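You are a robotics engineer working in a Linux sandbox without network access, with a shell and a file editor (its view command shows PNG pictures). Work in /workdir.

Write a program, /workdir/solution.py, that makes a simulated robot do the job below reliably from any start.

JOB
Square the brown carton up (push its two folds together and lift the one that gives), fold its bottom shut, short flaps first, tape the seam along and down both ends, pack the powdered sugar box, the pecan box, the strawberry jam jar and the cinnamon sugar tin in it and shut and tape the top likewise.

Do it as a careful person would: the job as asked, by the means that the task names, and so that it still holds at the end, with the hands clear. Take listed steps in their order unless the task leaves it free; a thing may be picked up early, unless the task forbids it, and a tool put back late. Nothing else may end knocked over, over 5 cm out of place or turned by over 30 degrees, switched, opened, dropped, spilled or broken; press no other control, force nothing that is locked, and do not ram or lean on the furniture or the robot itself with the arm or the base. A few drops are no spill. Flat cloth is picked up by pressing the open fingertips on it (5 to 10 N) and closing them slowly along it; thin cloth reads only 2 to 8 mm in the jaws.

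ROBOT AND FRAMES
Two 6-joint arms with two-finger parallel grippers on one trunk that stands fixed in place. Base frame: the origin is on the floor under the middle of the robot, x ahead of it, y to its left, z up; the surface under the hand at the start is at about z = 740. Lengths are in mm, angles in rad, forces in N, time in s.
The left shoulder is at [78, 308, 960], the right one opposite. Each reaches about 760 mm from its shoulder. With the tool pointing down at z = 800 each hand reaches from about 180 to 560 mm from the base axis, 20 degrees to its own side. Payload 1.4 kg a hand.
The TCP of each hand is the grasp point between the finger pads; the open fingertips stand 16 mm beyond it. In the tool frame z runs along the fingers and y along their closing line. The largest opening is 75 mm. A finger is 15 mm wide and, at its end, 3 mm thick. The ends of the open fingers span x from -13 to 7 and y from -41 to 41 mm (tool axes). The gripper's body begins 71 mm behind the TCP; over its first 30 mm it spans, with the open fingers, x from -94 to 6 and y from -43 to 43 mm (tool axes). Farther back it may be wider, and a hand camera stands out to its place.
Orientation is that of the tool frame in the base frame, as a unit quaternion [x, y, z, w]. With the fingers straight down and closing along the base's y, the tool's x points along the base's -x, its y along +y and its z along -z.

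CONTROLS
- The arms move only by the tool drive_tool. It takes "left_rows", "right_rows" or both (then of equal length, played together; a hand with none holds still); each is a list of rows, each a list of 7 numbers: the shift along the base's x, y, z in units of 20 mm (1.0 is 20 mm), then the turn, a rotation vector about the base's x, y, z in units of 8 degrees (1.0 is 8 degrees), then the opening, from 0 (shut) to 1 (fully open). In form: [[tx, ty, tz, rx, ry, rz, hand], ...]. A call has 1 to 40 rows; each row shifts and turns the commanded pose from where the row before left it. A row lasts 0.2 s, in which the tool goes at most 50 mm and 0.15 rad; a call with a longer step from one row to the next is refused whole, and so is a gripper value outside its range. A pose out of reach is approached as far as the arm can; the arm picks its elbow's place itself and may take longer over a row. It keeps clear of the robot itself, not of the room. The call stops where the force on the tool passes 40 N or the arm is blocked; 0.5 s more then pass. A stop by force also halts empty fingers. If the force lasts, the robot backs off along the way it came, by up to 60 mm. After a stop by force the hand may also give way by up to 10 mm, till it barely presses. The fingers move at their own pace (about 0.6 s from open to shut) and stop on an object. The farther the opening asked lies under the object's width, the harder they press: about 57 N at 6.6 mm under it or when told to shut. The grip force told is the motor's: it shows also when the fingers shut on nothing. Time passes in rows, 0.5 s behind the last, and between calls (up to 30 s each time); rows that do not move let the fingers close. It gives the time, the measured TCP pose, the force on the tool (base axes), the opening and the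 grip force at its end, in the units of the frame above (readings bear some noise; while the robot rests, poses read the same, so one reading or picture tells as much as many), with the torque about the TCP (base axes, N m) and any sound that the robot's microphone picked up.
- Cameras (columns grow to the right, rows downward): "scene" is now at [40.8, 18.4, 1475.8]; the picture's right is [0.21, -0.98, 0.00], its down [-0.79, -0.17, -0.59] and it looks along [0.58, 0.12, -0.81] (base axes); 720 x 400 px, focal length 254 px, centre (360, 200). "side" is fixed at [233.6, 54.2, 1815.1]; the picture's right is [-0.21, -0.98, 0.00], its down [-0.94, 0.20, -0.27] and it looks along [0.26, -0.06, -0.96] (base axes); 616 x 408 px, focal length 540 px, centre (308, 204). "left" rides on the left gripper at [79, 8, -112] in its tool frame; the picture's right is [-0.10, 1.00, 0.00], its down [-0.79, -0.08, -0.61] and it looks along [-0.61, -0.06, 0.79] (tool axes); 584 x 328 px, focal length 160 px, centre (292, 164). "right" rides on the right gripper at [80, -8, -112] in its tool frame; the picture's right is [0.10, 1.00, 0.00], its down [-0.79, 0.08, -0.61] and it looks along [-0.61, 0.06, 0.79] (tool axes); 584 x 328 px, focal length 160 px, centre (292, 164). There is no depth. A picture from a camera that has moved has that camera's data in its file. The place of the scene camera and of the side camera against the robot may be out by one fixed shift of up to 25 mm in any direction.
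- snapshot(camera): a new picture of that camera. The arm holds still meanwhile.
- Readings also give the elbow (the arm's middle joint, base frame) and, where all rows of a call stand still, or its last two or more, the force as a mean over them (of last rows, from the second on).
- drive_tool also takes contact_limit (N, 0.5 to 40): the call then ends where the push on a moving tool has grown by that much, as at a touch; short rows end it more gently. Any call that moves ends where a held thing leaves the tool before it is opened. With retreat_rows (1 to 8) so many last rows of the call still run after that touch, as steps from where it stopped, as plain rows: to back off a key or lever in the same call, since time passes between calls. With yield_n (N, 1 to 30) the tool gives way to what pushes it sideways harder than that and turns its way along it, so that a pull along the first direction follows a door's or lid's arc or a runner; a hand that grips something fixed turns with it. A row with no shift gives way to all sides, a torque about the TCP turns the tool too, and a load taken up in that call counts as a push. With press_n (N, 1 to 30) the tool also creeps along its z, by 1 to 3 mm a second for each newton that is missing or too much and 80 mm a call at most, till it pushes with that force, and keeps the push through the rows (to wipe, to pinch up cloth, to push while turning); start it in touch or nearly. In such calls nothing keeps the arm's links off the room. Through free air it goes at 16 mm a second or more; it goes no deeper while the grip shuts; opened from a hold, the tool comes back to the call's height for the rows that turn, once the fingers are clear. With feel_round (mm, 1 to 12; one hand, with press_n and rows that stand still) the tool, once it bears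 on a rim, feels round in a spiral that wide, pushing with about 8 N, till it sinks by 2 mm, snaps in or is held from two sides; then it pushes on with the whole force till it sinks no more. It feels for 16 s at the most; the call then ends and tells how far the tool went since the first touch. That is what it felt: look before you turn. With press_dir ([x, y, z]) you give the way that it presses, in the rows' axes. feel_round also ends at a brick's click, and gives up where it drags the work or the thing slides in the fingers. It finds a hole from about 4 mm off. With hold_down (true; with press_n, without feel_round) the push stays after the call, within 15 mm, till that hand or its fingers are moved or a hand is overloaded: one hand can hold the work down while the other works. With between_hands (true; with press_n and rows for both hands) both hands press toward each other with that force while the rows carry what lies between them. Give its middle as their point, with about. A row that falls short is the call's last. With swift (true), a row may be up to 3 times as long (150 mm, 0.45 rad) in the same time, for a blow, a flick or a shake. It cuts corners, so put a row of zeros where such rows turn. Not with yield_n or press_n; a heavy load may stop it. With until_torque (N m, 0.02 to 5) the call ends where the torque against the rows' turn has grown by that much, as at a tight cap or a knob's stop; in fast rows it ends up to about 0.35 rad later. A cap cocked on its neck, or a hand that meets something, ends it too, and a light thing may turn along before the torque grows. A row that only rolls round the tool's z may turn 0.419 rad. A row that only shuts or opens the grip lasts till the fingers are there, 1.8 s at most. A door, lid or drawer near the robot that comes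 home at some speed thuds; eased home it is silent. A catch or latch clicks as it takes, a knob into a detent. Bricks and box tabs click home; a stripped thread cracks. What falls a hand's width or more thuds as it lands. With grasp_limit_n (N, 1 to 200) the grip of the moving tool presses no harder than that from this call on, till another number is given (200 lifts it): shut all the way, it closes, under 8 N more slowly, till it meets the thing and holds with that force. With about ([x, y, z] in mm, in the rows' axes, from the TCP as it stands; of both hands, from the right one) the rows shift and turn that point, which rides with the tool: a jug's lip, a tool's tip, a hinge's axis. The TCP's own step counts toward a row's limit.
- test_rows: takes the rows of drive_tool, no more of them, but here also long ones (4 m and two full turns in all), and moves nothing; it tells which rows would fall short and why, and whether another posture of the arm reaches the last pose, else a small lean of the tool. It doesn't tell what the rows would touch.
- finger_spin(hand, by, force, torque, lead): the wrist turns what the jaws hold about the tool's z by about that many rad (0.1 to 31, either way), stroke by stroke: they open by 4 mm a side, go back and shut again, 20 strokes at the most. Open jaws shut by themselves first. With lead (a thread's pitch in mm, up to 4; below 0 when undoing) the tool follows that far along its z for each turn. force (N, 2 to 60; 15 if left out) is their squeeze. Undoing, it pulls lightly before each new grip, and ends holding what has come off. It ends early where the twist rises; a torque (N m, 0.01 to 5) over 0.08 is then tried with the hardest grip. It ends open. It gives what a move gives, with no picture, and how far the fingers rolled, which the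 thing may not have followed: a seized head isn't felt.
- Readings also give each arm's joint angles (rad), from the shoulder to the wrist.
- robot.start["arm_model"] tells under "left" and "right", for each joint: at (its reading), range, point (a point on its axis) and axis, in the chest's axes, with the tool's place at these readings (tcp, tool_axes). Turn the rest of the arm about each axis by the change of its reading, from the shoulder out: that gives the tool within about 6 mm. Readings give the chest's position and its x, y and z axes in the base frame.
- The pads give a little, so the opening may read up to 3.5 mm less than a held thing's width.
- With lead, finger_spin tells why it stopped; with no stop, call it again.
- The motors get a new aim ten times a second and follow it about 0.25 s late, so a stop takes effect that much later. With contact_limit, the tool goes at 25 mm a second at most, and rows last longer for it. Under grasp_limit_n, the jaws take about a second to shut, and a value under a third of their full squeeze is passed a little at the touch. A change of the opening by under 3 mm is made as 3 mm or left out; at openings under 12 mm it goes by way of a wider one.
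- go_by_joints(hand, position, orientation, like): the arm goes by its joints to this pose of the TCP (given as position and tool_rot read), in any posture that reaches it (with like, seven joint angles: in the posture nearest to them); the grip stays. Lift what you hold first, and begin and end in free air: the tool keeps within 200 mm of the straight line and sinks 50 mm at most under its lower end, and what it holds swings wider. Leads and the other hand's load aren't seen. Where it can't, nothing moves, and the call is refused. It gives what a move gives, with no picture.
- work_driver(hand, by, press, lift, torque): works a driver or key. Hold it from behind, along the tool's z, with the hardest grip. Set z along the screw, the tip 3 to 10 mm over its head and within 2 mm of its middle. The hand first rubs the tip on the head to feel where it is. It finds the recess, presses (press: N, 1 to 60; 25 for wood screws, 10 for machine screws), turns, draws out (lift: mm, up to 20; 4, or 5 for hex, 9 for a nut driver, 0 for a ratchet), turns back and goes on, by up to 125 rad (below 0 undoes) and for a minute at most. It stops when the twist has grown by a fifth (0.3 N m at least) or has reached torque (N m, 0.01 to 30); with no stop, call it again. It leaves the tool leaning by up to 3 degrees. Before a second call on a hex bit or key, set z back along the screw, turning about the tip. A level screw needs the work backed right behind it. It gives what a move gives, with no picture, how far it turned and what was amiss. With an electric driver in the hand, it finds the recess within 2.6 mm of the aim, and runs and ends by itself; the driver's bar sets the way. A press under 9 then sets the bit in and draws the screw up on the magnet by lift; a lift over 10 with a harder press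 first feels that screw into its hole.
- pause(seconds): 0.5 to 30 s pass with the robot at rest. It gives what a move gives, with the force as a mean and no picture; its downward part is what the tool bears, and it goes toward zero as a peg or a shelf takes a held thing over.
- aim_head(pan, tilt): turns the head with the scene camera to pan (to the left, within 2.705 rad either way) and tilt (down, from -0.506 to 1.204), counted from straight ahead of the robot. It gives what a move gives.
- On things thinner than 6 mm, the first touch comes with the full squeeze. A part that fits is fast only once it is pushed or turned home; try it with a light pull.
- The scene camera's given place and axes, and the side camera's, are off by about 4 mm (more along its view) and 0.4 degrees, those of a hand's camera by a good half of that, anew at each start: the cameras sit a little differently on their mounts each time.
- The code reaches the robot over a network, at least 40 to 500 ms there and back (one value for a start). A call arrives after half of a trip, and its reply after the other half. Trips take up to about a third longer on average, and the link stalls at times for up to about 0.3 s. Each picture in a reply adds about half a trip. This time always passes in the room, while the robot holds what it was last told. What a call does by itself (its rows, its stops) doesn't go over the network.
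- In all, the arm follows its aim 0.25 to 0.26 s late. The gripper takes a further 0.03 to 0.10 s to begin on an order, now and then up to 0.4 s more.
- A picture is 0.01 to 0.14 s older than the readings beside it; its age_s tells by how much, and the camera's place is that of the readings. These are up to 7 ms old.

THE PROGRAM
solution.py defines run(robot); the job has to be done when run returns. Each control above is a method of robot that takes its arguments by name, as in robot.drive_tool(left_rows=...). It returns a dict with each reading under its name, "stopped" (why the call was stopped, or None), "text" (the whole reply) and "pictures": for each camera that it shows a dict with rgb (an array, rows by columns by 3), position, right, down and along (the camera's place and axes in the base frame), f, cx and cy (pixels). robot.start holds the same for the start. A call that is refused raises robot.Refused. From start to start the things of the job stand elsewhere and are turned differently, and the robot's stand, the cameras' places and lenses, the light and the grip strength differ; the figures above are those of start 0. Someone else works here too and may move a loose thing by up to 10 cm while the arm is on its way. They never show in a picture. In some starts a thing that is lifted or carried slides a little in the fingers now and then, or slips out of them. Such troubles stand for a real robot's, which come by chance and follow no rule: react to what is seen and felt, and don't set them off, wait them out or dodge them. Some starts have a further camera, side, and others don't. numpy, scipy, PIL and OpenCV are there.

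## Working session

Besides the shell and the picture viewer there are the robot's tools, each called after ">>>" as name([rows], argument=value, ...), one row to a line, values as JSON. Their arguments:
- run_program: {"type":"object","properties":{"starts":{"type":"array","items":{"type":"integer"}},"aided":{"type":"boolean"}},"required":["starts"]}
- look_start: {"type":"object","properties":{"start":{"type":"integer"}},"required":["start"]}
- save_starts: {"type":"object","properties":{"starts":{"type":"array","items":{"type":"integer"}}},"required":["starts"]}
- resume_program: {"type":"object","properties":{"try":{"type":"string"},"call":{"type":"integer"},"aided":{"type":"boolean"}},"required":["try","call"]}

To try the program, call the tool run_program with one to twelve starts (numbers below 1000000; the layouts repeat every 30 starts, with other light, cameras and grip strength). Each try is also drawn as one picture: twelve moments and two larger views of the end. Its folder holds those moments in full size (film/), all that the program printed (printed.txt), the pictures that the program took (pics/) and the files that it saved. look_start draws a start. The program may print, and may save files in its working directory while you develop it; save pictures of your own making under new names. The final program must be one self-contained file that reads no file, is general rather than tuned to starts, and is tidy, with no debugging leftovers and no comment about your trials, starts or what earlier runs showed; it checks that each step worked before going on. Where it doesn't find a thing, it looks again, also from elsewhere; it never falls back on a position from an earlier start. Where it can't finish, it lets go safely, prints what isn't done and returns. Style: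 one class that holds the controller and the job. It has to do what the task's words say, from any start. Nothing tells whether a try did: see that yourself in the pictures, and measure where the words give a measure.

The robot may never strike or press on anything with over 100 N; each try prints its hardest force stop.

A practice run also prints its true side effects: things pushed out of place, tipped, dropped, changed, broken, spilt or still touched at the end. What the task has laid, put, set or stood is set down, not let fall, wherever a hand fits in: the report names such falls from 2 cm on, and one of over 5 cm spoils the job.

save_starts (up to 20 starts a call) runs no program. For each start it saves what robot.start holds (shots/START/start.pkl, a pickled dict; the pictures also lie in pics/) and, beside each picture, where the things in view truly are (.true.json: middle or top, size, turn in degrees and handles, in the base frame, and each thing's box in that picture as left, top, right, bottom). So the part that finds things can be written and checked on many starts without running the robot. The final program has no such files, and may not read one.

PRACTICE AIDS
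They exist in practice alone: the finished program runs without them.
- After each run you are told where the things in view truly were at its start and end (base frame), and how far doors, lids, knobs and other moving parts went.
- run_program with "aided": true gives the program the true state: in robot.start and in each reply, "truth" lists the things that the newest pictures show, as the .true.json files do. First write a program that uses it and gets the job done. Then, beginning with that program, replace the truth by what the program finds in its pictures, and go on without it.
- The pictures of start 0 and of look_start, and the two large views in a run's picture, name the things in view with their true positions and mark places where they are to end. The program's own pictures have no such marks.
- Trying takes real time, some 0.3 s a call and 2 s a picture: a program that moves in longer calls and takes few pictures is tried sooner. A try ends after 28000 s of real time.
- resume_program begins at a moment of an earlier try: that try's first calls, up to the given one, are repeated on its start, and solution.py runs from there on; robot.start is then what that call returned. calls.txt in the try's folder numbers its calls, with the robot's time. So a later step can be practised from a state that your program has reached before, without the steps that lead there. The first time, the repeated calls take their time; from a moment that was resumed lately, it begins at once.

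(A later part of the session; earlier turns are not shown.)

```bash
cd /workdir && grep -n "def " src/c_things.py && sed -n '/def tape_shows/,/^    def [a-z_]*(self.*$/p' src/c_things.py && cat src/z_main.py
```

```text
5:    def carton_values(carton):
9:    def carton_from(carton, values):
14:    def carton_plates(carton, values):
27:    def carton_spread(carton, shift, loose):
34:    def track(self, view, carton, shift, loose=False):
41:    def swing_flaps(self, view, carton, names):
43:        def worth(option):
54:    def find_carton(self, view, shapes, middle, reach):
67:    def other_shapes(self):
69:        def shape(hinge, flaps, under):
78:    def look(self, *hands, flaps=(), shears=(), anyhow=False, loose=False, least=.5):
103:    def look_at_flaps(self, **how):
110:    def carried(self, w, old):
115:    def line_up(self, **ways):
134:    def tape_shows(self, camera, xs=(), end=0):
150:    def thing_plates(self, thing, foot, yaw, whole=True):
162:    def find(self, view, thing, middle, reach, others=()):
164:        def build(values, whole=True):
181:    def look_at(self, thing, hand):
183:        def build(values):
197:    def gun_in_hand(self, hold):
202:    def check_hold(self):
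204:        def slid(move):
215:    def sight_roller(self, view):
227:    def find_edge(self, view):
233:    def find_things(self, view, reach=150, toppled=False):
247:    def find_gun(self, middle, reach):
252:    def seek_gun(self):
260:    def face_work(self, turn=GLANCES[0]):
264:    def glances(self):
270:    def find_again(self):
280:    def survey(self):
298:    def show_carton(self, hand, roll):
310:    def calibrate(self):
    def tape_shows(self, camera, xs=(), end=0):
        """Whether tape shows on the seam at these places along it, and at three down an end wall.

        Tape is redder than the card beside it; where it gleams, it is bluer as well.
        """
        view, top = self.views[camera], self.carton.hinge + 6
        points = np.array([self.at(x, 0, top) for x in xs]
                          + [self.at(104 * end, 0, top - down) for down in (11, 26, 42) if end])
        on, beside = (np.median([[self.read(channel, self.project(view, points + self.along(0, y, 0)))
                                  for channel in cv2.split(view.light)] for y in ys], 0)
                      for ys in ((-15, -9, 9, 15), (-48, -40, 40, 48)))
        red, green, blue = on - beside
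        return (red - green + .75 * np.maximum(0, blue - green) > .045) & self.shows(view, points)

    # ------------------------------------------------------------------ seeing the other things

    def thing_plates(self, thing, foot, yaw, whole=True):

    # ------------------------------------------------------------------ the job

    def choose_spot(self):
        """The work spot: in reach of both hands, with room for the carton to turn beside the tray."""
        for y in range(-225, -266, -10):
            foot = vec(435 + (y + 225) / 4, y, TABLE)
            if self.gaps(foot[None], [self.thing_block(self.tray)])[0] > 145:
                break
        self.spot = Record(foot=foot, yaw=atan2(y - 300, foot[0] - 60) - 6.5)

    def withdraw(self, hand):
        """Draws a hand back out of the work; it keeps what it carries, but lets go of anything else."""
        arm, rot = self.arm[hand], self.pose(hand)[1]
        if self.has_lost(hand):
            self.load(hand)
            for thing in (*self.things, self.gun):
                if thing.held == hand:
                    thing.held, thing.foot = None, vec(*self.pose(hand)[0][:2], TABLE)
                    thing.done = thing is not self.gun and (np.abs(self.place_of(hand)[:2]) < (85, 55)).all()
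        if np.linalg.norm(self.aim(hand).point - self.aside(hand).point) > 30:
            if not arm.cargo and self.width(hand) > arm.grip + .8:
                self.go(rows=4, **{hand: way(self.where(hand), rot, arm.at, min(OPEN, self.width(hand) + 20), ZERO)})
            self.let_go(**{hand: UP * 70 if arm.cargo else UP * 10 - rot[:, 2] * 100})

    def back_off(self):
        """Takes both hands aside after trouble; what lies where is then in doubt."""
        self.lost += 1
        for move, *hand in ((self.withdraw, 'right'), (self.withdraw, 'left'), (self.park, 'left'),
                            (self.return_gun,), (self.park, 'right'), (self.park, *HANDS), (self.flee, 'left'),
                            (self.flee, 'right')):
            try:
                move(*hand)
            except (Trouble, self.robot.Refused) as trouble:
                print('While backing off:', trouble)

    def goals(self):
        """The job in its order: what is to be done, whether it is, the step toward it, and how often to take it."""
        def closing(end, name):
            return [(f'fold the short {name} flaps', lambda: self.sealed > end or not self.open_shorts(),
                     self.fold_next_short, 8),
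                    (f'fold the long {name} flaps', lambda: self.sealed > end or self.carton.taped, self.shut_flaps, 5),
                    (f'tape the {name}', lambda: self.sealed > end, self.tape_further, 10)]

        return [('find the things', lambda: self.spot, self.survey, 1),
                ('find the carton again', lambda: not self.lost, self.find_again, 40),
                ('measure the hands', lambda: self.calibrated, self.calibrate, 4),
                ('find the tape gun', lambda: self.gun.held or self.gun.seen, self.seek_gun, 12),
                ('lay the tape gun ready', self.gun_ready, self.ready_gun, 8),
                ('square the carton up', lambda: self.carton.hinge or self.carton.shear > 76, self.square_up, 8),
                ('stand the carton up', self.stands_ready, self.stand_up, 5),
                *closing(0, 'bottom'),
                ('turn the carton over', lambda: self.carton.hinge == HINGE_UPRIGHT, self.turn_over, 5),
                ('pack the things', lambda: all(thing.done for thing in self.things), self.pack, 24),
                *closing(1, 'top'),
                ('put the tape gun back', lambda: self.gun.done, self.put_gun_back, 4)]

    def take_step(self, name, step):
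        try:
            step()
        except (Trouble, self.robot.Refused) as trouble:
            print(f'Trouble with "{name}": {trouble}')
            if self.spot:
                self.back_off()

    def give_up(self, undone):
        """Sets down what the hands hold, and tells what is left to do."""
        for thing in self.things:
            if thing.held:
                self.take_step(f'set the {thing.name} down', lambda: self.relay(thing))
        if self.gun.home and (self.gun.held or self.gun.seen):
            self.take_step('put the tape gun back', lambda: (self.return_gun(), self.put_gun_back()))
        print('Not done:', '; '.join(undone))

    def work(self):
        """Takes the step toward the first goal that is not met, again and again."""
        goals = self.goals()
        attempts = [0] * len(goals)
        while (k := next((k for k, goal in enumerate(goals) if not goal[1]()), None)) is not None:
            name, _, step, most = goals[k]
            if attempts[k] == most:
                later = [goal[0] for goal in goals[k + 1:] if not self.calibrated or not goal[1]()]
                return self.give_up([name, *later])
            self.attempt = attempts[k]
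            attempts[k] += 1
            self.take_step(name, step)
        print('The carton is packed, and taped at both ends.')


def run(robot):
    Packer(robot).work()
```

```bash
cd /workdir && cat src/b_ctl.py
```

```text
    # ------------------------------------------------------------------ the arms' model

    def solve(self, hand, point, rot):
        """The joint angles for a TCP pose, and how many degrees they keep from their limits."""
        wrist = point - rot @ vec(44, 0, 166.3) - self.arm[hand].base
        yaw = atan2(wrist[1], wrist[0])
        local = rot_z(-yaw) @ rot @ FLANGE.T
        swing = math.degrees(math.asin(np.clip(local[1, 0], -1, 1)))
        pitch = wrap(atan2(-local[2, 0], local[0, 0]) - 60) + 60
        rest = rot_z(-swing) @ rot_y(-pitch) @ local
        out = math.hypot(wrist[0], wrist[1]) - 20 - 74 * cos(pitch)
        up = wrist[2] + 74 * sin(pitch)
        span, upper, fore = math.hypot(out, up), 264, 252.3
        bend = math.degrees(math.acos(np.clip(
            (span ** 2 - upper ** 2 - fore ** 2) / (2 * upper * fore), -1, 1)))
        shoulder = atan2(out, up) - atan2(fore * sin(bend), upper + fore * cos(bend))
        elbow = bend + 13.76
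        q = vec(yaw, shoulder, elbow, pitch + 90 - shoulder - elbow, swing,
                atan2(rest[2, 1], rest[1, 1]))
        stretch = bend - 10 - max(0, span - upper - fore)
        motors = q - self.arm[hand].offset
        return q, min((motors - LOW).min(), (HIGH - motors).min(), stretch / 2, 160 - elbow)

    def forward(self, hand, q):
        """The TCP pose for these joint angles, with each joint's place and axis."""
        place, rot, places, axes = self.arm[hand].base, LEVEL, [], []
        chain = ((rot_z, 2, 0, (20, 0, 0)), (rot_y, 1, 0, (0, 0, 264)),
                 (rot_y, 1, -90, (245, 0, 60)), (rot_y, 1, 0, (74, 0, 0)),
                 (rot_z, 2, 0, (0, 0, 0)), (rot_x, 0, 0, (166.3, 0, -44)))
        for angle, (about, axis, zero, link) in zip(q, chain):
            places.append(place)
            axes.append(rot[:, axis])
            rot = rot @ about(angle + zero)
            place = place + rot @ link
        return place, rot @ FLANGE, np.array(places), np.array(axes)

    def torques(self, hand, q, force, at):
        """The joint torques (N m) that push with a force at a point of the tool."""
        point, rot, places, axes = self.forward(hand, q)
        return np.cross(axes, point + rot @ at - places) @ force / 1000

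    def lag(self, hand, q, torque):
        """How far each joint trails its command for friction, and how far it sags."""
        point, rot, places, axes = self.forward(hand, q)
        middles = [*(places[1:4] + places[2:5]) / 2, point + rot @ vec(-40, 0, -115)]
        masses = (1.3, 1., .5, 1.)
        lever = np.zeros(6)
        for j in (1, 2, 3):
            arm = sum(m * (c - places[j]) for m, c in zip(masses[j - 1:], middles[j - 1:]))
            lever[j] = np.cross(arm, -UP) @ axes[j] / 1000
        friction = vec(.33, .77, .26, 1.23, 1, .89)
        friction += vec(0, .95, 1.45, 2.25, 0, 0) * np.abs(lever - torque / 9.8)
        return friction, vec(0, -.35 * lever[1], -.1, 0, 0, 0)

    # ------------------------------------------------------------------ moving

    def call(self, control, **arguments):
        reply = getattr(self.robot, control)(**arguments)
        if 'left_position' in reply:
            self.reply = reply
        return reply

    def reading(self, hand):
        """The TCP pose as the motors tell it."""
        return (vec(*self.reply[hand + '_position']),
                Rotation.from_quat(self.reply[hand + '_tool_rot']).as_matrix())

    def joints(self, hand):
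        """The joint angles, put right by what the cameras have shown."""
        q, side = np.degrees(self.reply[hand + '_joint angles']), self.arm[hand].side
        return vec(-side * q[0], q[1], q[3], q[4], side * (q[5] - 90), -side * q[6]) + self.arm[hand].offset

    def pose(self, hand):
        """The TCP pose as it truly is."""
        point, rot = self.forward(hand, self.joints(hand))[:2]
        return point + self.arm[hand].bias, rot

    def width(self, hand):
        return self.reply[hand + '_grip_width']

    def where(self, hand):
        """Where the hand's working point has got to."""
        point, rot = self.pose(hand)
        return point + rot @ self.arm[hand].at

    def aim(self, hand):
        """The waypoint that the hand was last sent to."""
        arm = self.arm[hand]
        point, rot = self.forward(hand, arm.q)[:2]
        return way(point + rot @ arm.at + arm.bias, rot, arm.at, arm.grip, arm.force)

    def take_over(self, hand):
        """Goes on from where the hand is, as the robot does after a stop."""
        arm = self.arm[hand]
        arm.q, arm.command, arm.force = self.joints(hand), self.reading(hand), ZERO
        arm.slack, arm.push, arm.trim = np.zeros(6), np.zeros(6), np.zeros(6)

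    def posture(self, hand, w):
        return self.solve(hand, w.point - w.rot @ w.at - self.arm[hand].bias, w.rot)

    def leg(self, hand, start, end, shares, by_joints):
        """Joint angles along a straight leg, or along one that is straight in the joints."""
        first, last = self.posture(hand, start)[0], self.posture(hand, end)[0]
        if by_joints:
            return [first + (last - first) * u for u in shares]
        origin = start.point + start.rot @ (end.at - start.at)
        turn = turn_of(end.rot @ start.rot.T)
        return [self.posture(hand, way(origin + (end.point - origin) * u,
                                       turned(turn * u) @ start.rot, end.at))[0] for u in shares]

    def go(self, pace=25, rows=1, rest=1, by_joints=False, squeeze=None, **ways):
        """Takes each named hand through its waypoints, in step; pace is in mm a row."""
        ways = {hand: w if isinstance(w, list) else [w] for hand, w in ways.items()}
        now = {hand: self.aim(hand) for hand in ways}
        plan = {hand: [] for hand in ways}
        for k in range(max(map(len, ways.values()))):
            goal, count = {}, rows
            for hand, stops in ways.items():
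                w, old = stops[min(k, len(stops) - 1)], now[hand]
                given = {key: value for key, value in vars(w).items() if value is not None}
                goal[hand] = new = Record(**{**vars(old), **given})
                if w.point is None:
                    new.at = old.at
                poses = [self.forward(hand, q)[:2] for q in
                         self.leg(hand, old, new, np.linspace(0, 1, 5), by_joints)]
                for (p0, r0), (p1, r1) in zip(poses, poses[1:]):
                    count = max(count, 4 * np.linalg.norm(p1 - p0) / pace,
                                4 * np.linalg.norm(turn_of(r1 @ r0.T)) / min(7, 2.5 + pace / 8))
                count = max(count, np.linalg.norm(new.force - old.force) / 2.5)
            count = math.ceil(count - 1e-3)
            shares = np.arange(1, count + 1) / count
            for hand, new in goal.items():
                old = now[hand]
                plan[hand] += [(q, new.grip, old.force + (new.force - old.force) * u, new.at)
                               for q, u in zip(self.leg(hand, old, new, shares, by_joints), shares)]
            now = goal
        self.play(plan, rest, squeeze)

    def row(self, hand, margin, q, grip, force, at):
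        """A row toward these joint angles, led by friction, sag and the wanted push, and the command after it."""
        arm = self.arm[hand]
        torque = self.torques(hand, q, force, at)
        if arm.weight:
            torque = torque + self.torques(hand, q, UP * arm.weight[0], arm.weight[1])
        push = np.degrees(torque / STIFFNESS)
        if force.any():
            lead = self.forward(hand, q + 1.15 * push)[0] - self.forward(hand, q)[0]
            push = push * min(1, FARTHEST_LEAD / np.linalg.norm(lead))
        arm.slack = np.clip(arm.slack + (q - arm.q + .3 * (push - arm.push)) / .12, -1, 1)
        arm.trim = arm.trim * np.exp(-np.abs(q - arm.q) / 2)
        arm.q, arm.push, arm.grip, arm.force, arm.at = q, push, grip, force, at
        friction, sag = self.lag(hand, q, torque)
        wanted = q - arm.offset + arm.slack * friction + sag + arm.trim + push
        point, rot = self.forward(hand, np.clip(wanted, LOWEST_AIM + margin, HIGH - .5 - margin))[:2]
        shift, turn = point - arm.command[0], turn_of(rot @ arm.command[1].T)
        share = min(1, 49 / (np.linalg.norm(shift) + 1e-9), 8.4 / (np.linalg.norm(turn) + 1e-9))
        arm.command = arm.command[0] + shift * share, turned(turn * share) @ arm.command[1]
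        return [*map(float, shift * share / 20), *map(float, turn * share / 8), float(grip / OPEN)], arm.command

    def play(self, plan, rest, squeeze):
        """Sends a plan in calls of 40 rows at most; goes on where a flap slips off a finger or an arm falls short."""
        plan = {hand: steps + steps[-1:] * rest for hand, steps in plan.items()}
        limit, slips, shorts = {} if squeeze is None else {'grasp_limit_n': squeeze}, 0, 0
        while left := max(map(len, plan.values())):
            sent = {hand: [self.row(hand, min(8, 2 * shorts), *step) for step in steps[:40]]
                    for hand, steps in plan.items()}
            rows = {hand + '_rows': [row for row, _ in sent[hand]] for hand in plan}
            reply = self.call('drive_tool', **rows, **limit)
            stop, short = reply['stopped'], re.search(r'(left|right) hand out of reach\D*(\d+)', reply['text'])
            lost, done, again = [hand for hand in HANDS if self.has_lost(hand)], 40, 0
            if stop and (lost or slips == 3 or 'left the tool' not in stop):
                for hand in HANDS:
                    self.take_over(hand)
                raise Trouble(stop.split(';')[0])
            if stop:
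                done, again, slips = int(re.search(r'\d+', stop)[0]), 3, slips + 1
                for hand, arm in self.arm.items():
                    arm.command = self.reading(hand)
                    plan.setdefault(hand, [(arm.q, arm.grip, arm.force, arm.at)] * left)
            elif short:
                done, again, shorts = int(short[2]), 2 * (shorts < 4), shorts + 1
                for hand in plan:
                    self.arm[hand].command = sent[hand][done - 1][1]
                self.command_pose(short[1], *self.reading(short[1]))
            if lost:
                raise Trouble(f'the {lost[0]} hand has lost what it held')
            plan = {hand: steps[done - 1:done] * again + steps[done:] for hand, steps in plan.items()}

    def command_pose(self, hand, point, rot):
        """Has the robot find its own way to a TCP pose, which it then takes as its command."""
        try:
            self.call('go_by_joints', hand=hand, position=point.tolist(), like=list(self.reply[hand + '_joint angles']),
                      orientation=Rotation.from_matrix(rot).as_quat().tolist())
            self.arm[hand].command = self.reading(hand) if self.reply['stopped'] else (point, rot)
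        except self.robot.Refused:
            self.arm[hand].command = self.reading(hand)

    def settle(self, *hands):
        """Trims the command of hands in free air till they read what was asked."""
        for _ in range(3):
            plan = {}
            for hand in hands:
                arm = self.arm[hand]
                error = np.clip(arm.q, LOWEST_AIM + arm.offset + .5, HIGH + arm.offset - 1) - self.joints(hand)
                miss = np.linalg.norm(self.where(hand) - self.aim(hand).point)
                if miss > 2 or np.abs(error).max() > .7:
                    large, ahead = np.abs(error) > .15, error * arm.slack > .9 * np.abs(error)
                    arm.trim = np.where(large, np.where(ahead, np.clip(arm.trim + error, -4, 4), 0), arm.trim)
                    arm.slack = np.where(large, np.sign(error), arm.slack)
                    plan[hand] = [(arm.q, arm.grip, arm.force, arm.at)]
            if not plan:
                return
            self.play(plan, 2, None)

    def step(self, hand, shift, pace=15, **changes):
        self.go(pace, **{hand: moved(self.aim(hand), shift, **changes)})

    # ------------------------------------------------------------------ keeping clear

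    def shape(self, hand, grip):
        """The hand as boxes and as points on them, in the tool's axes."""
        half = round(grip / 6) * 3
        if (hand, half) not in self.shapes:
            rail, lens = 65 - half * .58, 8 * self.arm[hand].side
            parts = [((-94, -rail, -101), (6, rail, -71)), ((-77, -33, -200), (-11, 33, -101)),
                     ((-11, lens - 6, -140), (70, lens + 6, -118)),
                     ((70, lens - 14, -136), (103, lens + 14, -103))]
            points = [point for part in parts for point in edge_points(*block(ZERO, LEVEL, *part))]
            for side, back in product((1, -1), (0, 10, 20, 32, 45, 59, 73, 87)):
                wide, thick = 13 + .93 * max(0, back - 5), half + 3 + .2 * back
                points += [(x, side * thick, 16 - back) for x in np.linspace(-wide, 7, 3)]
                if back in (20, 45, 87):
                    parts.append(((-wide, side * half, 16 - back), (7, side * thick, 16 - back * .4)))
            self.shapes[hand, half] = parts, np.array(points)
        return self.shapes[hand, half]

    def hand_blocks(self, hand, w=None, cargo=True):
        """A hand and its forearm as an obstacle, where it is or at a waypoint."""
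        w = w or self.aim(hand)
        point = w.point - w.rot @ w.at
        blocks = [block(point, w.rot, *part) for part in self.shape(hand, w.grip or 0)[0]]
        places, axes = self.forward(hand, self.posture(hand, w)[0])[2:]
        for a, b in (places[2:4], places[3:5], (places[4] + axes[4] * 45, places[4] + axes[4] * 78)):
            blocks.append(block(a, frame(b - a, vec(.01, .02, 1)), (-42, -42, -20),
                                (42, 42, np.linalg.norm(b - a) + 20)))
        return blocks + [(point + w.rot @ middle, w.rot @ axes, half)
                         for middle, axes, half in self.arm[hand].cargo if cargo]

    def load(self, hand, blocks=(), weight=None):
        """Notes what the hand now carries: boxes of the room, and their weight with its point."""
        w, arm = self.aim(hand), self.arm[hand]
        point = w.point - w.rot @ w.at
        arm.cargo = [((middle - point) @ w.rot, w.rot.T @ axes, half) for middle, axes, half in blocks]
        arm.outline = [edge_points(*part) for part in arm.cargo]
        arm.weight = weight and (weight[0], (weight[1] - point) @ w.rot)
        arm.held_width = self.width(hand)

    def has_lost(self, hand):
        """Whether the fingers have closed in on where their cargo was."""
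        return bool(self.arm[hand].cargo) and self.width(hand) < .58 * self.arm[hand].held_width

    @staticmethod
    def thing_block(thing):
        return block(thing.foot, rot_z(thing.yaw), thing.size * vec(-.5, -.5, 0), thing.size * vec(.5, .5, 1))

    def room(self, carton=True, but=None):
        """What stands about, as boxes: table, leaflet, trunk, tray, things, tape gun and carton."""
        blocks = [block(ZERO, LEVEL, (self.edge, -900, 600), (1200, 900, TABLE)),
                  block(vec(self.edge + 400, 0, TABLE), rot_y(12), (0, -560, 0), (300, 200, 320)),
                  block(ZERO, LEVEL, (-200, -480, 925), (176, 480, 950))]
        blocks += [self.thing_block(thing) for thing in (self.tray, *self.things)
                   if thing is not but and not thing.held and not thing.done]
        if self.gun is not but and not self.gun.held:
            blocks += [block(self.gun.foot, rot_z(self.gun.yaw), *part) for part in GUN_PARTS]
        return blocks + (self.carton_blocks() if carton else [])

    @staticmethod
    def gaps(points, blocks):
        """Each point's distance from the nearest box, below 0 inside."""
        middles, axes, halves = map(np.array, zip(*blocks))
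        out = np.abs((points[None] - middles[:, None]) @ axes) - halves[:, None]
        return (np.linalg.norm(np.maximum(out, 0), axis=2) + np.minimum(out.max(2), 0)).min(0)

    def clearance(self, hand, q, grip, blocks, bare=0, cargo=True):
        """The least gap between arm and boxes, or hand and upper arm, but for so many mm of the fingertips."""
        point, rot, places, axes = self.forward(hand, q)
        points = self.shape(hand, grip)[1]
        points = np.vstack([points[points[:, 2] <= 16 - bare], *self.arm[hand].outline * cargo])
        points = point + self.arm[hand].bias + points @ rot.T
        links = np.vstack([np.linspace(places[2], places[3], 7), places[4] + axes[4] * 62])
        gaps, upper = self.gaps(np.vstack([points, links]), blocks), unit(places[2] - places[1])
        beside = points - places[1] - np.clip((points - places[1]) @ upper, 0, 264)[:, None] * upper
        return min(gaps[:-8].min(), (gaps[-8:] - (42, 40, 37, 33, 29, 25, 22, 36)).min(),
                   np.linalg.norm(beside, axis=1).min() - 55)

    def rate(self, hand, ways, blocks=None, bare=25, floor=-1e9):
        """How well a hand can take these waypoints: the least of its reach and its clearance."""
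        postures = [self.posture(hand, w) for w in ways]
        worth = min(1.5 * margin for _, margin in postures)
        for w, (q, _) in zip(ways, postures):
            if worth > floor and w.force is not None:
                led = q - self.arm[hand].offset + np.degrees(self.torques(hand, q, w.force, w.at) / STIFFNESS)
                worth = min(worth, 3 * (led - LOW).min() + 6, 3 * (HIGH - led).min() + 6)
            if worth > floor and blocks:
                worth = min(worth, self.clearance(hand, q, w.grip or 0, blocks, bare, False))
        return worth

    def choose(self, hand, options, blocks=None, bare=25, enough=20):
        """The first option (name, waypoints) that rates well enough, else the best, with its rate."""
        best = (-1e9, None, None)
        for name, ways in options:
            worth = self.rate(hand, ways, blocks, bare, best[0])
            if worth > best[0]:
                best = (worth, name, ways)
                if worth >= enough:
                    break
        return best

    def travel(self, hand, goal, pace=40):
        """Goes to a waypoint in free air, round whatever is in the way."""
        self.arm[hand].bias = ZERO
        blocks = self.room() + self.hand_blocks(HANDS[hand == 'left'])
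        start = self.aim(hand)
        goal = moved(goal, force=ZERO, grip=start.grip if goal.grip is None else goal.grip)
        first, (last, margin) = self.posture(hand, start)[0], self.posture(hand, goal)
        if margin < -15:
            raise Trouble(f'the {hand} hand cannot reach where it has to go')
        ends = [self.clearance(hand, q, goal.grip, blocks) for q in (first, last)]

        def raised(q, by):
            """The arm drawn up and in at its shoulder and elbow."""
            return q + vec(0, -by, -.2 * by, .2 * by, 0, 0)

        middle, best = (first + last) / 2, (-1e9, None)
        routes = [[]] + [[raised(middle, by)] for by in (8, 16, 26)]
        for by in (6, 14, 24):
            routes += [[raised(first, by)], [raised(last, by)], [raised(first, by), raised(last, by)],
                       [raised(first, by), raised(middle, by + 10), raised(last, by)]]
        for route in routes:
            stops = [first, *route, last]
            path = np.vstack([np.linspace(a, b, 2 + int(np.abs(b - a).max() / 6))
                              for a, b in zip(stops, stops[1:])])
            points = np.array([self.forward(hand, q)[0] for q in path])
            worth = 0
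            for q, point in zip(path, points):
                wanted = min(30, *(gap + .25 * np.linalg.norm(point - end) - 1
                                   for gap, end in zip(ends, points[[0, -1]])))
                worth = min(worth, self.clearance(hand, q, goal.grip, blocks) - wanted)
                if worth < best[0]:
                    break
            if worth > best[0]:
                best = (worth, route)
            if worth >= 0:
                break
        vias = [way(*self.forward(hand, q)[:2], grip=goal.grip, force=ZERO) for q in best[1]]
        self.go(pace, by_joints=True, **{hand: vias + [goal]})

    def aside(self, hand):
        """A place for a hand out of the scene camera's view of the work."""
        side = self.arm[hand].side
        return way(vec(330, 440 * side, 990), tool(20 * side, 20, 180 + 20 * side))

    def park(self, *hands):
        for hand in hands:
            if np.linalg.norm(self.aim(hand).point - self.aside(hand).point) > 30:
                self.travel(hand, self.aside(hand))

    def flee(self, hand):
        """Has the robot find its own way aside for an empty hand that is stuck close to its trunk."""
        goal = self.aside(hand)
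        if not self.arm[hand].cargo and np.linalg.norm(self.where(hand) - goal.point) > 60:
            self.command_pose(hand, goal.point, goal.rot)
            self.arm[hand].q = self.joints(hand)

    def let_go(self, **shifts):
        """Ends all pushing where these hands are, and draws them off by the given shifts."""
        here = {hand: changed(self.aim(hand), point=self.where(hand), force=ZERO) for hand in shifts}
        self.go(12, **{hand: [w, moved(w, shifts[hand] / 5), moved(w, shifts[hand])] for hand, w in here.items()})
```

```bash
cd /workdir && sed -n 178,226p src/c_things.py && sed -n '/def __init__/,$p' src/a_head.py | tail -50 && cat dev/aid.py | head -120
```

```text
            thing.yaw += wrap(values[2] - thing.yaw, thing.period) if thing.period else 0
        return values is not None

    def look_at(self, thing, hand):
        """Measures a thing and the hand against it; tells how far it is from where it was thought to be."""
        def build(values):
            return self.thing_plates(thing, vec(*values[:2], thing.foot[2]), values[2])

        self.settle(hand)
        view, old = self.picture(hand), vec(*thing.foot[:2], thing.yaw)
        near, far = (self.fit(view, lambda v: shifted(build(v[:3]), view.pivot, v[3:]), vec(*old, *np.zeros(6)),
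                              np.diag(vec(shift, shift, 5, *HAND_DOUBT * 1.3) ** 2), thing.edges) for shift in (6, 30))
        start = far.values[:3] if far.score > near.score + 4 else old
        values, fits = self.measure([view], build, start, (6, 6, 4), thing.edges, .4)
        if not fits[hand].good:
            raise Trouble(f'the {thing.name} is not where it was')
        thing.foot, thing.yaw = vec(*values[:2], thing.foot[2]), values[2] if thing.period else thing.yaw
        return math.dist(values[:2], old[:2])

    def gun_in_hand(self, hold):
        """The gun's origin and axes, for a pose of the right tool in the gun's own frame."""
        point, rot = self.pose('right')
        return point - rot @ hold.rot.T @ hold.point, rot @ hold.rot.T

    def check_hold(self):
        """Measures how the gun lies in the fingers; tells by how many degrees it has turned in them."""
        def slid(move):
            return way(TAPING_HOLD.point + move[:3], turned(move[3:]) @ TAPING_HOLD.rot)

        hold = self.gun.hold
        start = vec(*(hold.point - TAPING_HOLD.point), *turn_of(hold.rot @ TAPING_HOLD.rot.T)) * (1, 0, 0, 0, 1, 0)
        fit = self.fit(self.picture('right', cargo=False), lambda move: placed(GUN_RED, *self.gun_in_hand(slid(move))),
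                       start, np.diag(np.square((6, 2, 3, 1.5, 4, 1.5))), 'red')
        if fit.share > .5:
            self.gun.hold = slid(fit.values)
        return np.linalg.norm(turn_of(self.gun.hold.rot @ TAPING_HOLD.rot.T))

    def sight_roller(self, view):
        """Puts the right hand's place right by where the scene camera shows the gun, and by the depth felt."""
        arm = self.arm['right']
        origin, axes = self.gun_in_hand(self.gun.hold)
        middle, roller = origin + axes @ vec(30, 0, 29), origin + axes @ ROLLER
        fit = self.fit(view, lambda move: shifted(placed(GUN_RED, origin, axes), middle, move),
                       np.zeros(6), np.diag(np.square((5, 5, 5, 2, 2, 2))), 'red')
        if fit.share > .5:
            arm.bias = arm.bias + middle + fit.values[:3] + turned(fit.values[3:]) @ (roller - middle) - roller
        sight = unit(roller - view.place)
        arm.bias = arm.bias + sight * (self.depth - arm.bias @ sight)

    def __init__(self, robot):
        self.robot = robot
        self.reply = robot.start
        self.arm = {}
        for hand, side in zip(HANDS, (1, -1)):
            arm = self.arm[hand] = Record(
                side=side, base=vec(*self.reply['chest position']) + vec(60, 300 * side, 0),
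                grip=min(OPEN, self.reply[hand + '_grip_width']), at=ZERO, bias=ZERO, offset=np.zeros(6),
                weight=None, cargo=[], outline=[], held_width=0)
            self.take_over(hand)
        self.scene_error = np.zeros(6)
        self.doubt = np.diag(np.square(SCENE_DOUBT + JOINT_DOUBT * 2))
        *self.things, self.tray, self.gun = (
            Record(name=name, size=vec(*size), disc=disc, tint=tint, edges=edges, period=period, foot=None, yaw=0,
                   held=None, done=False, grasp=None, relay=None)
            for name, (size, disc, tint, edges, period) in THINGS.items())
        for thing, end in zip(self.things, (-1, 1, -1, 1)):
            thing.end = end
        self.gun.home = self.gun.rest = self.gun.hold = None
        self.edge = self.carton = self.spot = None
        self.shapes, self.views, self.folded = {}, {}, []
        self.calibrated = self.gun.seen = False
        self.sealed = self.attempt = self.lost = self.veer = self.depth = 0


# ======================= practice harness (never part of the final program)
import pickle, glob, sys, time, os, json
np.set_printoptions(precision=0, suppress=True, linewidth=200)
CFG = dict(stop=None, pics=True, vision=False)
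NAMES = {'powdered sugar box': 'sugar', 'pecan box': 'pecan', 'strawberry jam jar': 'jar', 'cinnamon sugar tin': 'tin'}
def true_carton(T, th0=2.):
    """R, O (front wall centre), theta, flap angles by true name"""
    th = th0
    for k, f in (('left wall', lambda v: v), ('right wall', lambda v: v), ('back wall', lambda v: 180 - v)):
        if k in T: th = f(T[k]['now']); break
    u = vec(cos(th), 0, sin(th)); n = vec(-sin(th), 0, cos(th))
    W = {'front': vec(0, 0, 0), 'left': vec(-100, 0, 1.9) + 70 * u + 1.9 * n, 'right': vec(100, 0, 1.9) + 70 * u - 1.9 * n, 'back': vec(0, 0, 3.8) + 140 * u}
    M = []; Q = []
    if 'carton' in T and T['carton']['size'][2] < 10: M.append(vec(0, 0, 0)); Q.append(T['carton']['centre'])
    for w, c in W.items():
        if w + ' wall' in T: M.append(c); Q.append(T[w + ' wall']['centre'])
        for e, s in (('bottom', -1), ('top', 1)):
            t = T.get(f'{w} {e} flap')
            if t: M.append(c + vec(0, s * (55.6 if w in ('front', 'back') else 51.8), 0)); Q.append(t['pivot'])
    if len(M) < 3: return None
    M = np.array(M); Q = np.array(Q, float)
    if np.linalg.svd(M - M.mean(0))[1][1] < 20: return None
    R = Rotation.align_vectors(Q - Q.mean(0), M - M.mean(0))[0].as_matrix(); O = Q.mean(0) - R @ M.mean(0)
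    return dict(R=R, O=O, th=th, c=O + R @ (vec(0, 0, 1.9) + 70 * u), W={w: O + R @ c for w, c in W.items()}, fl={k[:-5]: t['now'] for k, t in T.items() if 'flap' in k})
def as_record(t, old=None):
    R, th = t['R'], t['th']
    if abs(R[2, 1]) > .7:
        X = R[:, 0] * np.sign(R[:, 0] @ rot_z(old.yaw if old is not None else -80)[:, 0]); yaw = atan2(X[1], X[0]); C = rot_z(yaw); end = 'top' if R[2, 1] > 0 else 'bottom'
        loc = {w: C.T @ (p - t['c']) for w, p in t['W'].items()}
        who = dict(left=min(loc, key=lambda w: loc[w][0]), right=max(loc, key=lambda w: loc[w][0]), near=min(loc, key=lambda w: loc[w][1]), far=max(loc, key=lambda w: loc[w][1]))
        d = loc[who['far']] - loc[who['near']]
        fl = {k: t['fl'].get(f'{w} {end}', old.flaps[k] if old is not None and old.hinge else 0) for k, w in who.items()}
        return Record(foot=vec(*t['c'][:2], TABLE), yaw=yaw, shear=atan2(d[1], d[0]), hinge=HINGE_INVERTED if t['c'][2] > 835 else HINGE_UPRIGHT, flaps=fl)
    X = R[:, 0] * np.sign(-R[1, 0]); low = min(('front', 'back'), key=lambda w: t['W'][w][2])
    return Record(foot=vec(*t['W'][low][:2], TABLE), yaw=atan2(X[1], X[0]), shear=th, hinge=0, flaps={})
class Dev(Packer):
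    def __init__(s, robot):
        super().__init__(robot); s.n = 0; s.th = 2.; s.t0 = time.time(); s.current = ''; s.tried = {}; s.c0 = time.process_time()
        if robot.start['t'] > 0:
            for f in sorted(glob.glob('/workdir/runs/*/marks.json'), reverse=True):
                hit = [m for m in json.load(open(f)) if -.01 < robot.start['t'] - m[0] < 31 and np.abs(vec(*m[1], *m[2]) - vec(*robot.start['left_position'], *robot.start['right_position'])).max() < 3]
                if hit: s.__dict__.update(pickle.load(open(f[:-10] + f'state{hit[-1][3]}.pkl', 'rb'))); break
            else: raise SystemExit(f'no state {robot.start["t"]} {robot.start["left_position"]} {robot.start["right_position"]}')
        for h, a in s.arm.items(): vars(a).setdefault('held_width', s.width(h))
        s.logf = open('log.txt', 'w'); s.marks = []; s.shots = []; s.truths = robot.start.get('truth') or []; s.out = []
        if CFG.get('fresh', True): s.tried = {}
    def log(s, *a): print(*a, file=s.logf, flush=True)
    def truth(s): return {t['name'].replace('brown carton ', '').replace('brown ', ''): t for t in s.truths}
    def state(s):
        t = true_carton(s.truth(), s.th)
        if not t: return ''
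        s.th = t['th']; r = as_record(t); R = t['R']; tilt = max(min(abs(R[2, i]), np.sqrt(max(0, 1 - R[2, i] ** 2))) for i in range(3))
        fl = ' '.join(f"{k[0]}{k.split()[1][0].upper()}={v:.0f}" for k, v in sorted(t['fl'].items(), key=lambda x: x[0].split()[::-1]) if abs(v) > 2.5 and not (abs(v - 90) < 1.5 and (s.sealed and 'bottom' in k or s.carton and s.carton.taped)))
        return f"| c {t['c'][0]:.0f},{t['c'][1]:.0f},{t['c'][2] - 740:.0f} yaw {r.yaw:.0f} th {r.shear:.0f} " + (f"up {np.round(R[2] * 100).astype(int).tolist()} ".replace(' ', '') + ' ' if tilt > .03 else '') + fl
    def felt(s, h):
        a = s.arm[h]; q = s.joints(h); qc = s.solve(h, *a.command)[0] + a.offset; f, sag = s.lag(h, q, np.radians(a.push) * STIFFNESS)
        tau = STIFFNESS * np.radians(qc - q - a.trim - a.slack * f - sag)
        if a.weight: tau = tau - s.torques(h, q, UP * a.weight[0], a.weight[1])
        J = np.array([s.torques(h, q, e, a.at) for e in LEVEL]); W = 1 / (STIFFNESS * np.radians(f))
        return np.linalg.lstsq((J * W).T, tau * W, rcond=None)[0]
    def true_roller(s):
        g = s.truth().get('red tape gun'); t = true_carton(s.truth(), s.th)
        if not (g and s.gun.held and t): return ''
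        G = s.gun_in_hand(s.gun.hold)[1]; u = unit(vec(*g['handles'][0]) - g['centre']); u0 = unit(vec(-94, -17, 0))
        G = Rotation.align_vectors([u, G[:, 2]], [u0, UP], [10, 1])[0].as_matrix(); c = as_record(t, s.carton)
        return 'R' + I(rot_z(c.yaw).T @ (g['centre'] + G @ (ROLLER - vec(0, 0, 29)) - c.foot) - UP * (c.hinge + 6)) + ' '
    def rel(s, h): return I(rot_z(s.carton.yaw).T @ (s.where(h) - s.carton.foot) - UP * (s.carton.hinge + 6) * (s.gun.held == h)) if s.carton else I(s.where(h))
    def call(s, control, **kw):
        r = super().call(control, **kw); s.n += 1
        if r.get('truth') is not None: s.truths = r['truth']
        f = sys._getframe(1)
        while f.f_code.co_name in ('play', 'go', 'step', 'call', 'picture', 'between', 'roll', 'look', '<listcomp>'): f = f.f_back
        who = f.f_code.co_name + (':' + f.f_back.f_code.co_name if f.f_code.co_name in ('travel', 'settle', 'park', 'line_up', 'let_go') else f':{f.f_lineno - f.f_code.co_firstlineno}')
        if control == 'snapshot':
            s.shots.append(dict(n=s.n, cam=kw['camera'], who=who, step=s.current, truth=s.truth(), pic={k: v for k, v in r['pictures'][kw['camera']].items() if k != 'rgb'}, head=s.reply.get('head pan, tilt'),
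                                state=pickle.dumps({k: getattr(s, k) for k in ('arm', 'carton', 'gun', 'things', 'tray', 'scene_error', 'doubt', 'sealed', 'edge', 'spot')}), reply={k: v for k, v in s.reply.items() if k not in ('pictures', 'truth', 'text', 'arm_model')}))
        if control == 'drive_tool':
            C = rot_z(s.carton.yaw) if s.carton else LEVEL; o = ''
            for h in HANDS:
                if h + '_rows' in kw and not who.startswith('travel') or r['stopped']: o += f"{h[0]}{s.rel(h)} e{I(C.T @ (s.where(h) - s.aim(h).point))} F{I(C.T @ s.felt(h))} w{s.width(h):.0f} "
            if o: o += s.true_roller()
            for k, v in NAMES.items():
                t = s.truth().get(k)
                if t and k == getattr(s, 'packing', '') and 'pack' in s.current: o += f"{v}{I(C.T @ (vec(*t['centre']) - s.carton.foot))} h{t['foot_top_z'][0] - 740:.0f},{t['foot_top_z'][1] - t['foot_top_z'][0]:.0f} "
            extra = [l[:170] for l in r['text'].split('\n') if not l.startswith(('t:', 'left_', 'right_', 'chest', 'head', 'left joints', 'right joints', 'stop'))] + ([r['stopped'][:110]] if r['stopped'] else [])
            if not who.startswith(('settle', 'line_up', 'travel')) or extra or who.startswith('travel') and CFG.get('travels'): s.log(f"#{s.n} {who} {o}{s.state()}", *[' >>' + e for e in extra if e])
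        return r
    def measure(s, *a, **k):
        v, s.fits = super().measure(*a, **k); return v, s.fits
    def look(s, *hands, **k):
        before = {h: s.where(h) for h in hands}; out = super().look(*hands, **k); s.nl = 0; c = s.carton; t = true_carton(s.truth(), s.th); C = rot_z(c.yaw)
        o = f'  #{s.n} look ' + ' '.join(f'{n[0]}{100 * f.share:.0f}' for n, f in s.fits.items()) + ' ' + ''.join(f'{h[0]}{s.rel(h)}d{I(C.T @ (s.where(h) - before[h]))} ' for h in hands) + s.true_roller()
        if t:
            r = as_record(t, c); o += f'err{I([*(C.T @ (c.foot - r.foot))[:2], wrap(c.yaw - r.yaw, 180), c.shear - r.shear])} ' + ('WRONG SHAPE ' if r.hinge != c.hinge else '')
            if c.hinge and r.hinge: o += ' '.join(f'{n[0]}={c.flaps[n]:.0f}/{r.flaps[n]:.0f}' for n in SIDES if abs(c.flaps[n] - r.flaps[n]) > 7 or n in k.get('flaps', ()))
        else: o += f'c{I([*c.foot[:2], c.yaw, c.shear, c.hinge])} {I(c.flaps.values())}'
        s.log(o); return out
    def thing_err(s, thing):
        t = s.truth().get(thing.name.replace('tape', 'red tape'))
        return t and thing.foot is not None and [*(thing.foot[:2] - t['centre'][:2]), wrap(thing.yaw - t['yaw'], thing.period or .01)]
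    def find(s, view, thing, *a):
        ok = super().find(view, thing, *a); e = s.thing_err(thing)
        if view.name != 'scene' or not ok or e and np.linalg.norm(e[:2]) > 18: s.log(f'  #{s.n} find {view.name[0]} {thing.name[:5]} {ok}', I(e) if e else '')
        return ok
    def look_at(s, thing, hand):
        b = s.where(hand)
        s.fits = {hand: Record(share=0, points=0)}
        try: d = super().look_at(thing, hand)
        finally: e = s.thing_err(thing); s.log(f'  #{s.n} look_at {thing.name[:5]} {hand[0]}{100 * s.fits[hand].share:.0f}/{s.fits[hand].points} d{I(s.where(hand) - b)}', I(e) if e else '')
        return d
    def calibrate(s):
        super().calibrate(); s.log('   scene', I(s.scene_error[:3]), 'offsets', *[s.arm[h].offset.round(1).tolist() for h in HANDS])
    def check_hold(s):
        a = super().check_hold(); s.log(f'  #{s.n} hold', I(s.gun.hold.point - TAPING_HOLD.point), I(turn_of(s.gun.hold.rot @ TAPING_HOLD.rot.T))); return a
    def tape_shows(s, *a, **k):
        t = super().tape_shows(*a, **k); s.log('   tape', a[0], k, ''.join('.#'[int(x)] for x in t)); return t
    def mark(s):
        st = {k: v for k, v in s.__dict__.items() if k not in ('robot', 'reply', 'logf', 'marks', 'shots', 'truths', 'shapes', 't0', 'c0', 'out', 'views', 'fits')}
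```

```bash
cd /workdir && sed -n 120,175p dev/aid.py; cat tools/lg.sh tools/mk2.sh; ls runs | tail -14; grep -n "DARK" src/*.py
```

```text
        st = {k: v for k, v in s.__dict__.items() if k not in ('robot', 'reply', 'logf', 'marks', 'shots', 'truths', 'shapes', 't0', 'c0', 'out', 'views', 'fits')}
        pickle.dump(st, open(f'state{s.n}.pkl', 'wb')); r = s.reply
        s.marks.append([r['t'], list(r['left_position']), list(r['right_position']), s.n]); json.dump(s.marks, open('marks.json', 'w'))
    def choose(s, hand, options, *a, **k):
        b = super().choose(hand, options, *a, **k); f = sys._getframe(1)
        import traceback
        if b[0] < 9 and not any(k in g.f_code.co_name for g, _ in traceback.walk_stack(f) for k in ('rate_', 'better_', 'relay_', 'choose_thing', 'best_push')): s.log(f'   {f.f_code.co_name} {b[0]:.0f} {str(b[1])[:20]}')
        return b
    def choose_thing(s, things):
        b = super().choose_thing(things); s.packing = b[0].name; s.log('   chosen', b[0].name, I(b[0].foot), b[1], b[3] and I(b[3].foot), 'of', len(things)); return b
    def slide_flat(s, path):
        s.log('   slide', I([*s.carton.foot[:2], s.carton.yaw]), [I([*a[:2], b]) for a, b in path]); super().slide_flat(path)
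    def back_off(s):
        s.log('!! TROUBLE', sys.exc_info()[1]); s.troubles = getattr(s, 'troubles', 0) + 1; s.out[-1] += '!'; super().back_off()
    def take_step(s, name, step):
        if CFG['stop'] and CFG['stop'] in name or getattr(s, 'troubles', 0) > CFG.get('bad', 7): raise StopIteration
        s.current = name; s.log(f'== {name} {s.attempt} (call {s.n})'); w = name.split(); s.out.append(f"{w[0][:2]}{w[2][:2] if len(w) > 2 else ''}@{s.n}")
        super().take_step(name, step); s.mark()
    def work(s):
        s.troubles = 0
        try: super().work()
        except StopIteration: pass
        finally: pickle.dump(s.shots, open('shots.pkl', 'wb')); print(*s.out, f'end@{s.n} real {time.time() - s.t0:.0f}s cpu {time.process_time() - s.c0:.0f}', s.state())
def I(v): return '(' + ','.join(str(int(round(x))) for x in v) + ')'
def run(robot): Dev(robot).work()
#!/bin/bash
# lg.sh run start from to : log lines of calls from..to without travels
awk -v a=${3:-0} -v b=${4:-99999} '/^#/{n=substr($1,2)+0} n>=a&&n<=b' /workdir/runs/$1_start$2/log.txt | grep -v "travel:[a-z_]* |[^>]*$" | cut -c1-${5:-190}
#!/bin/bash
# mk2.sh [python statement for CFG] [extra files]
cd /workdir; cfg="$1"; shift; cat src/*.py dev/aid.py "$@" > solution.py; echo "CFG.update($cfg)" >> solution.py; python3 -m pyflakes solution.py 2>/dev/null | grep -v "imported but\|redefinition"; python3 -c "import ast;ast.parse(open('solution.py').read())"
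112_start121
113_start102
114_start102
115_start102
116_start140
116_start141
116_start142
116_start143
116_start144
116_start145
116_start146
116_start147
116_start148
116_start149
src/a_head.py:226:DIRECTIONS, FAINT, DARK = 12, .012, 50
src/c_see.py:8:        light = np.log(cv2.GaussianBlur(np.float32(shot['rgb']), (0, 0), .7) + DARK)
```

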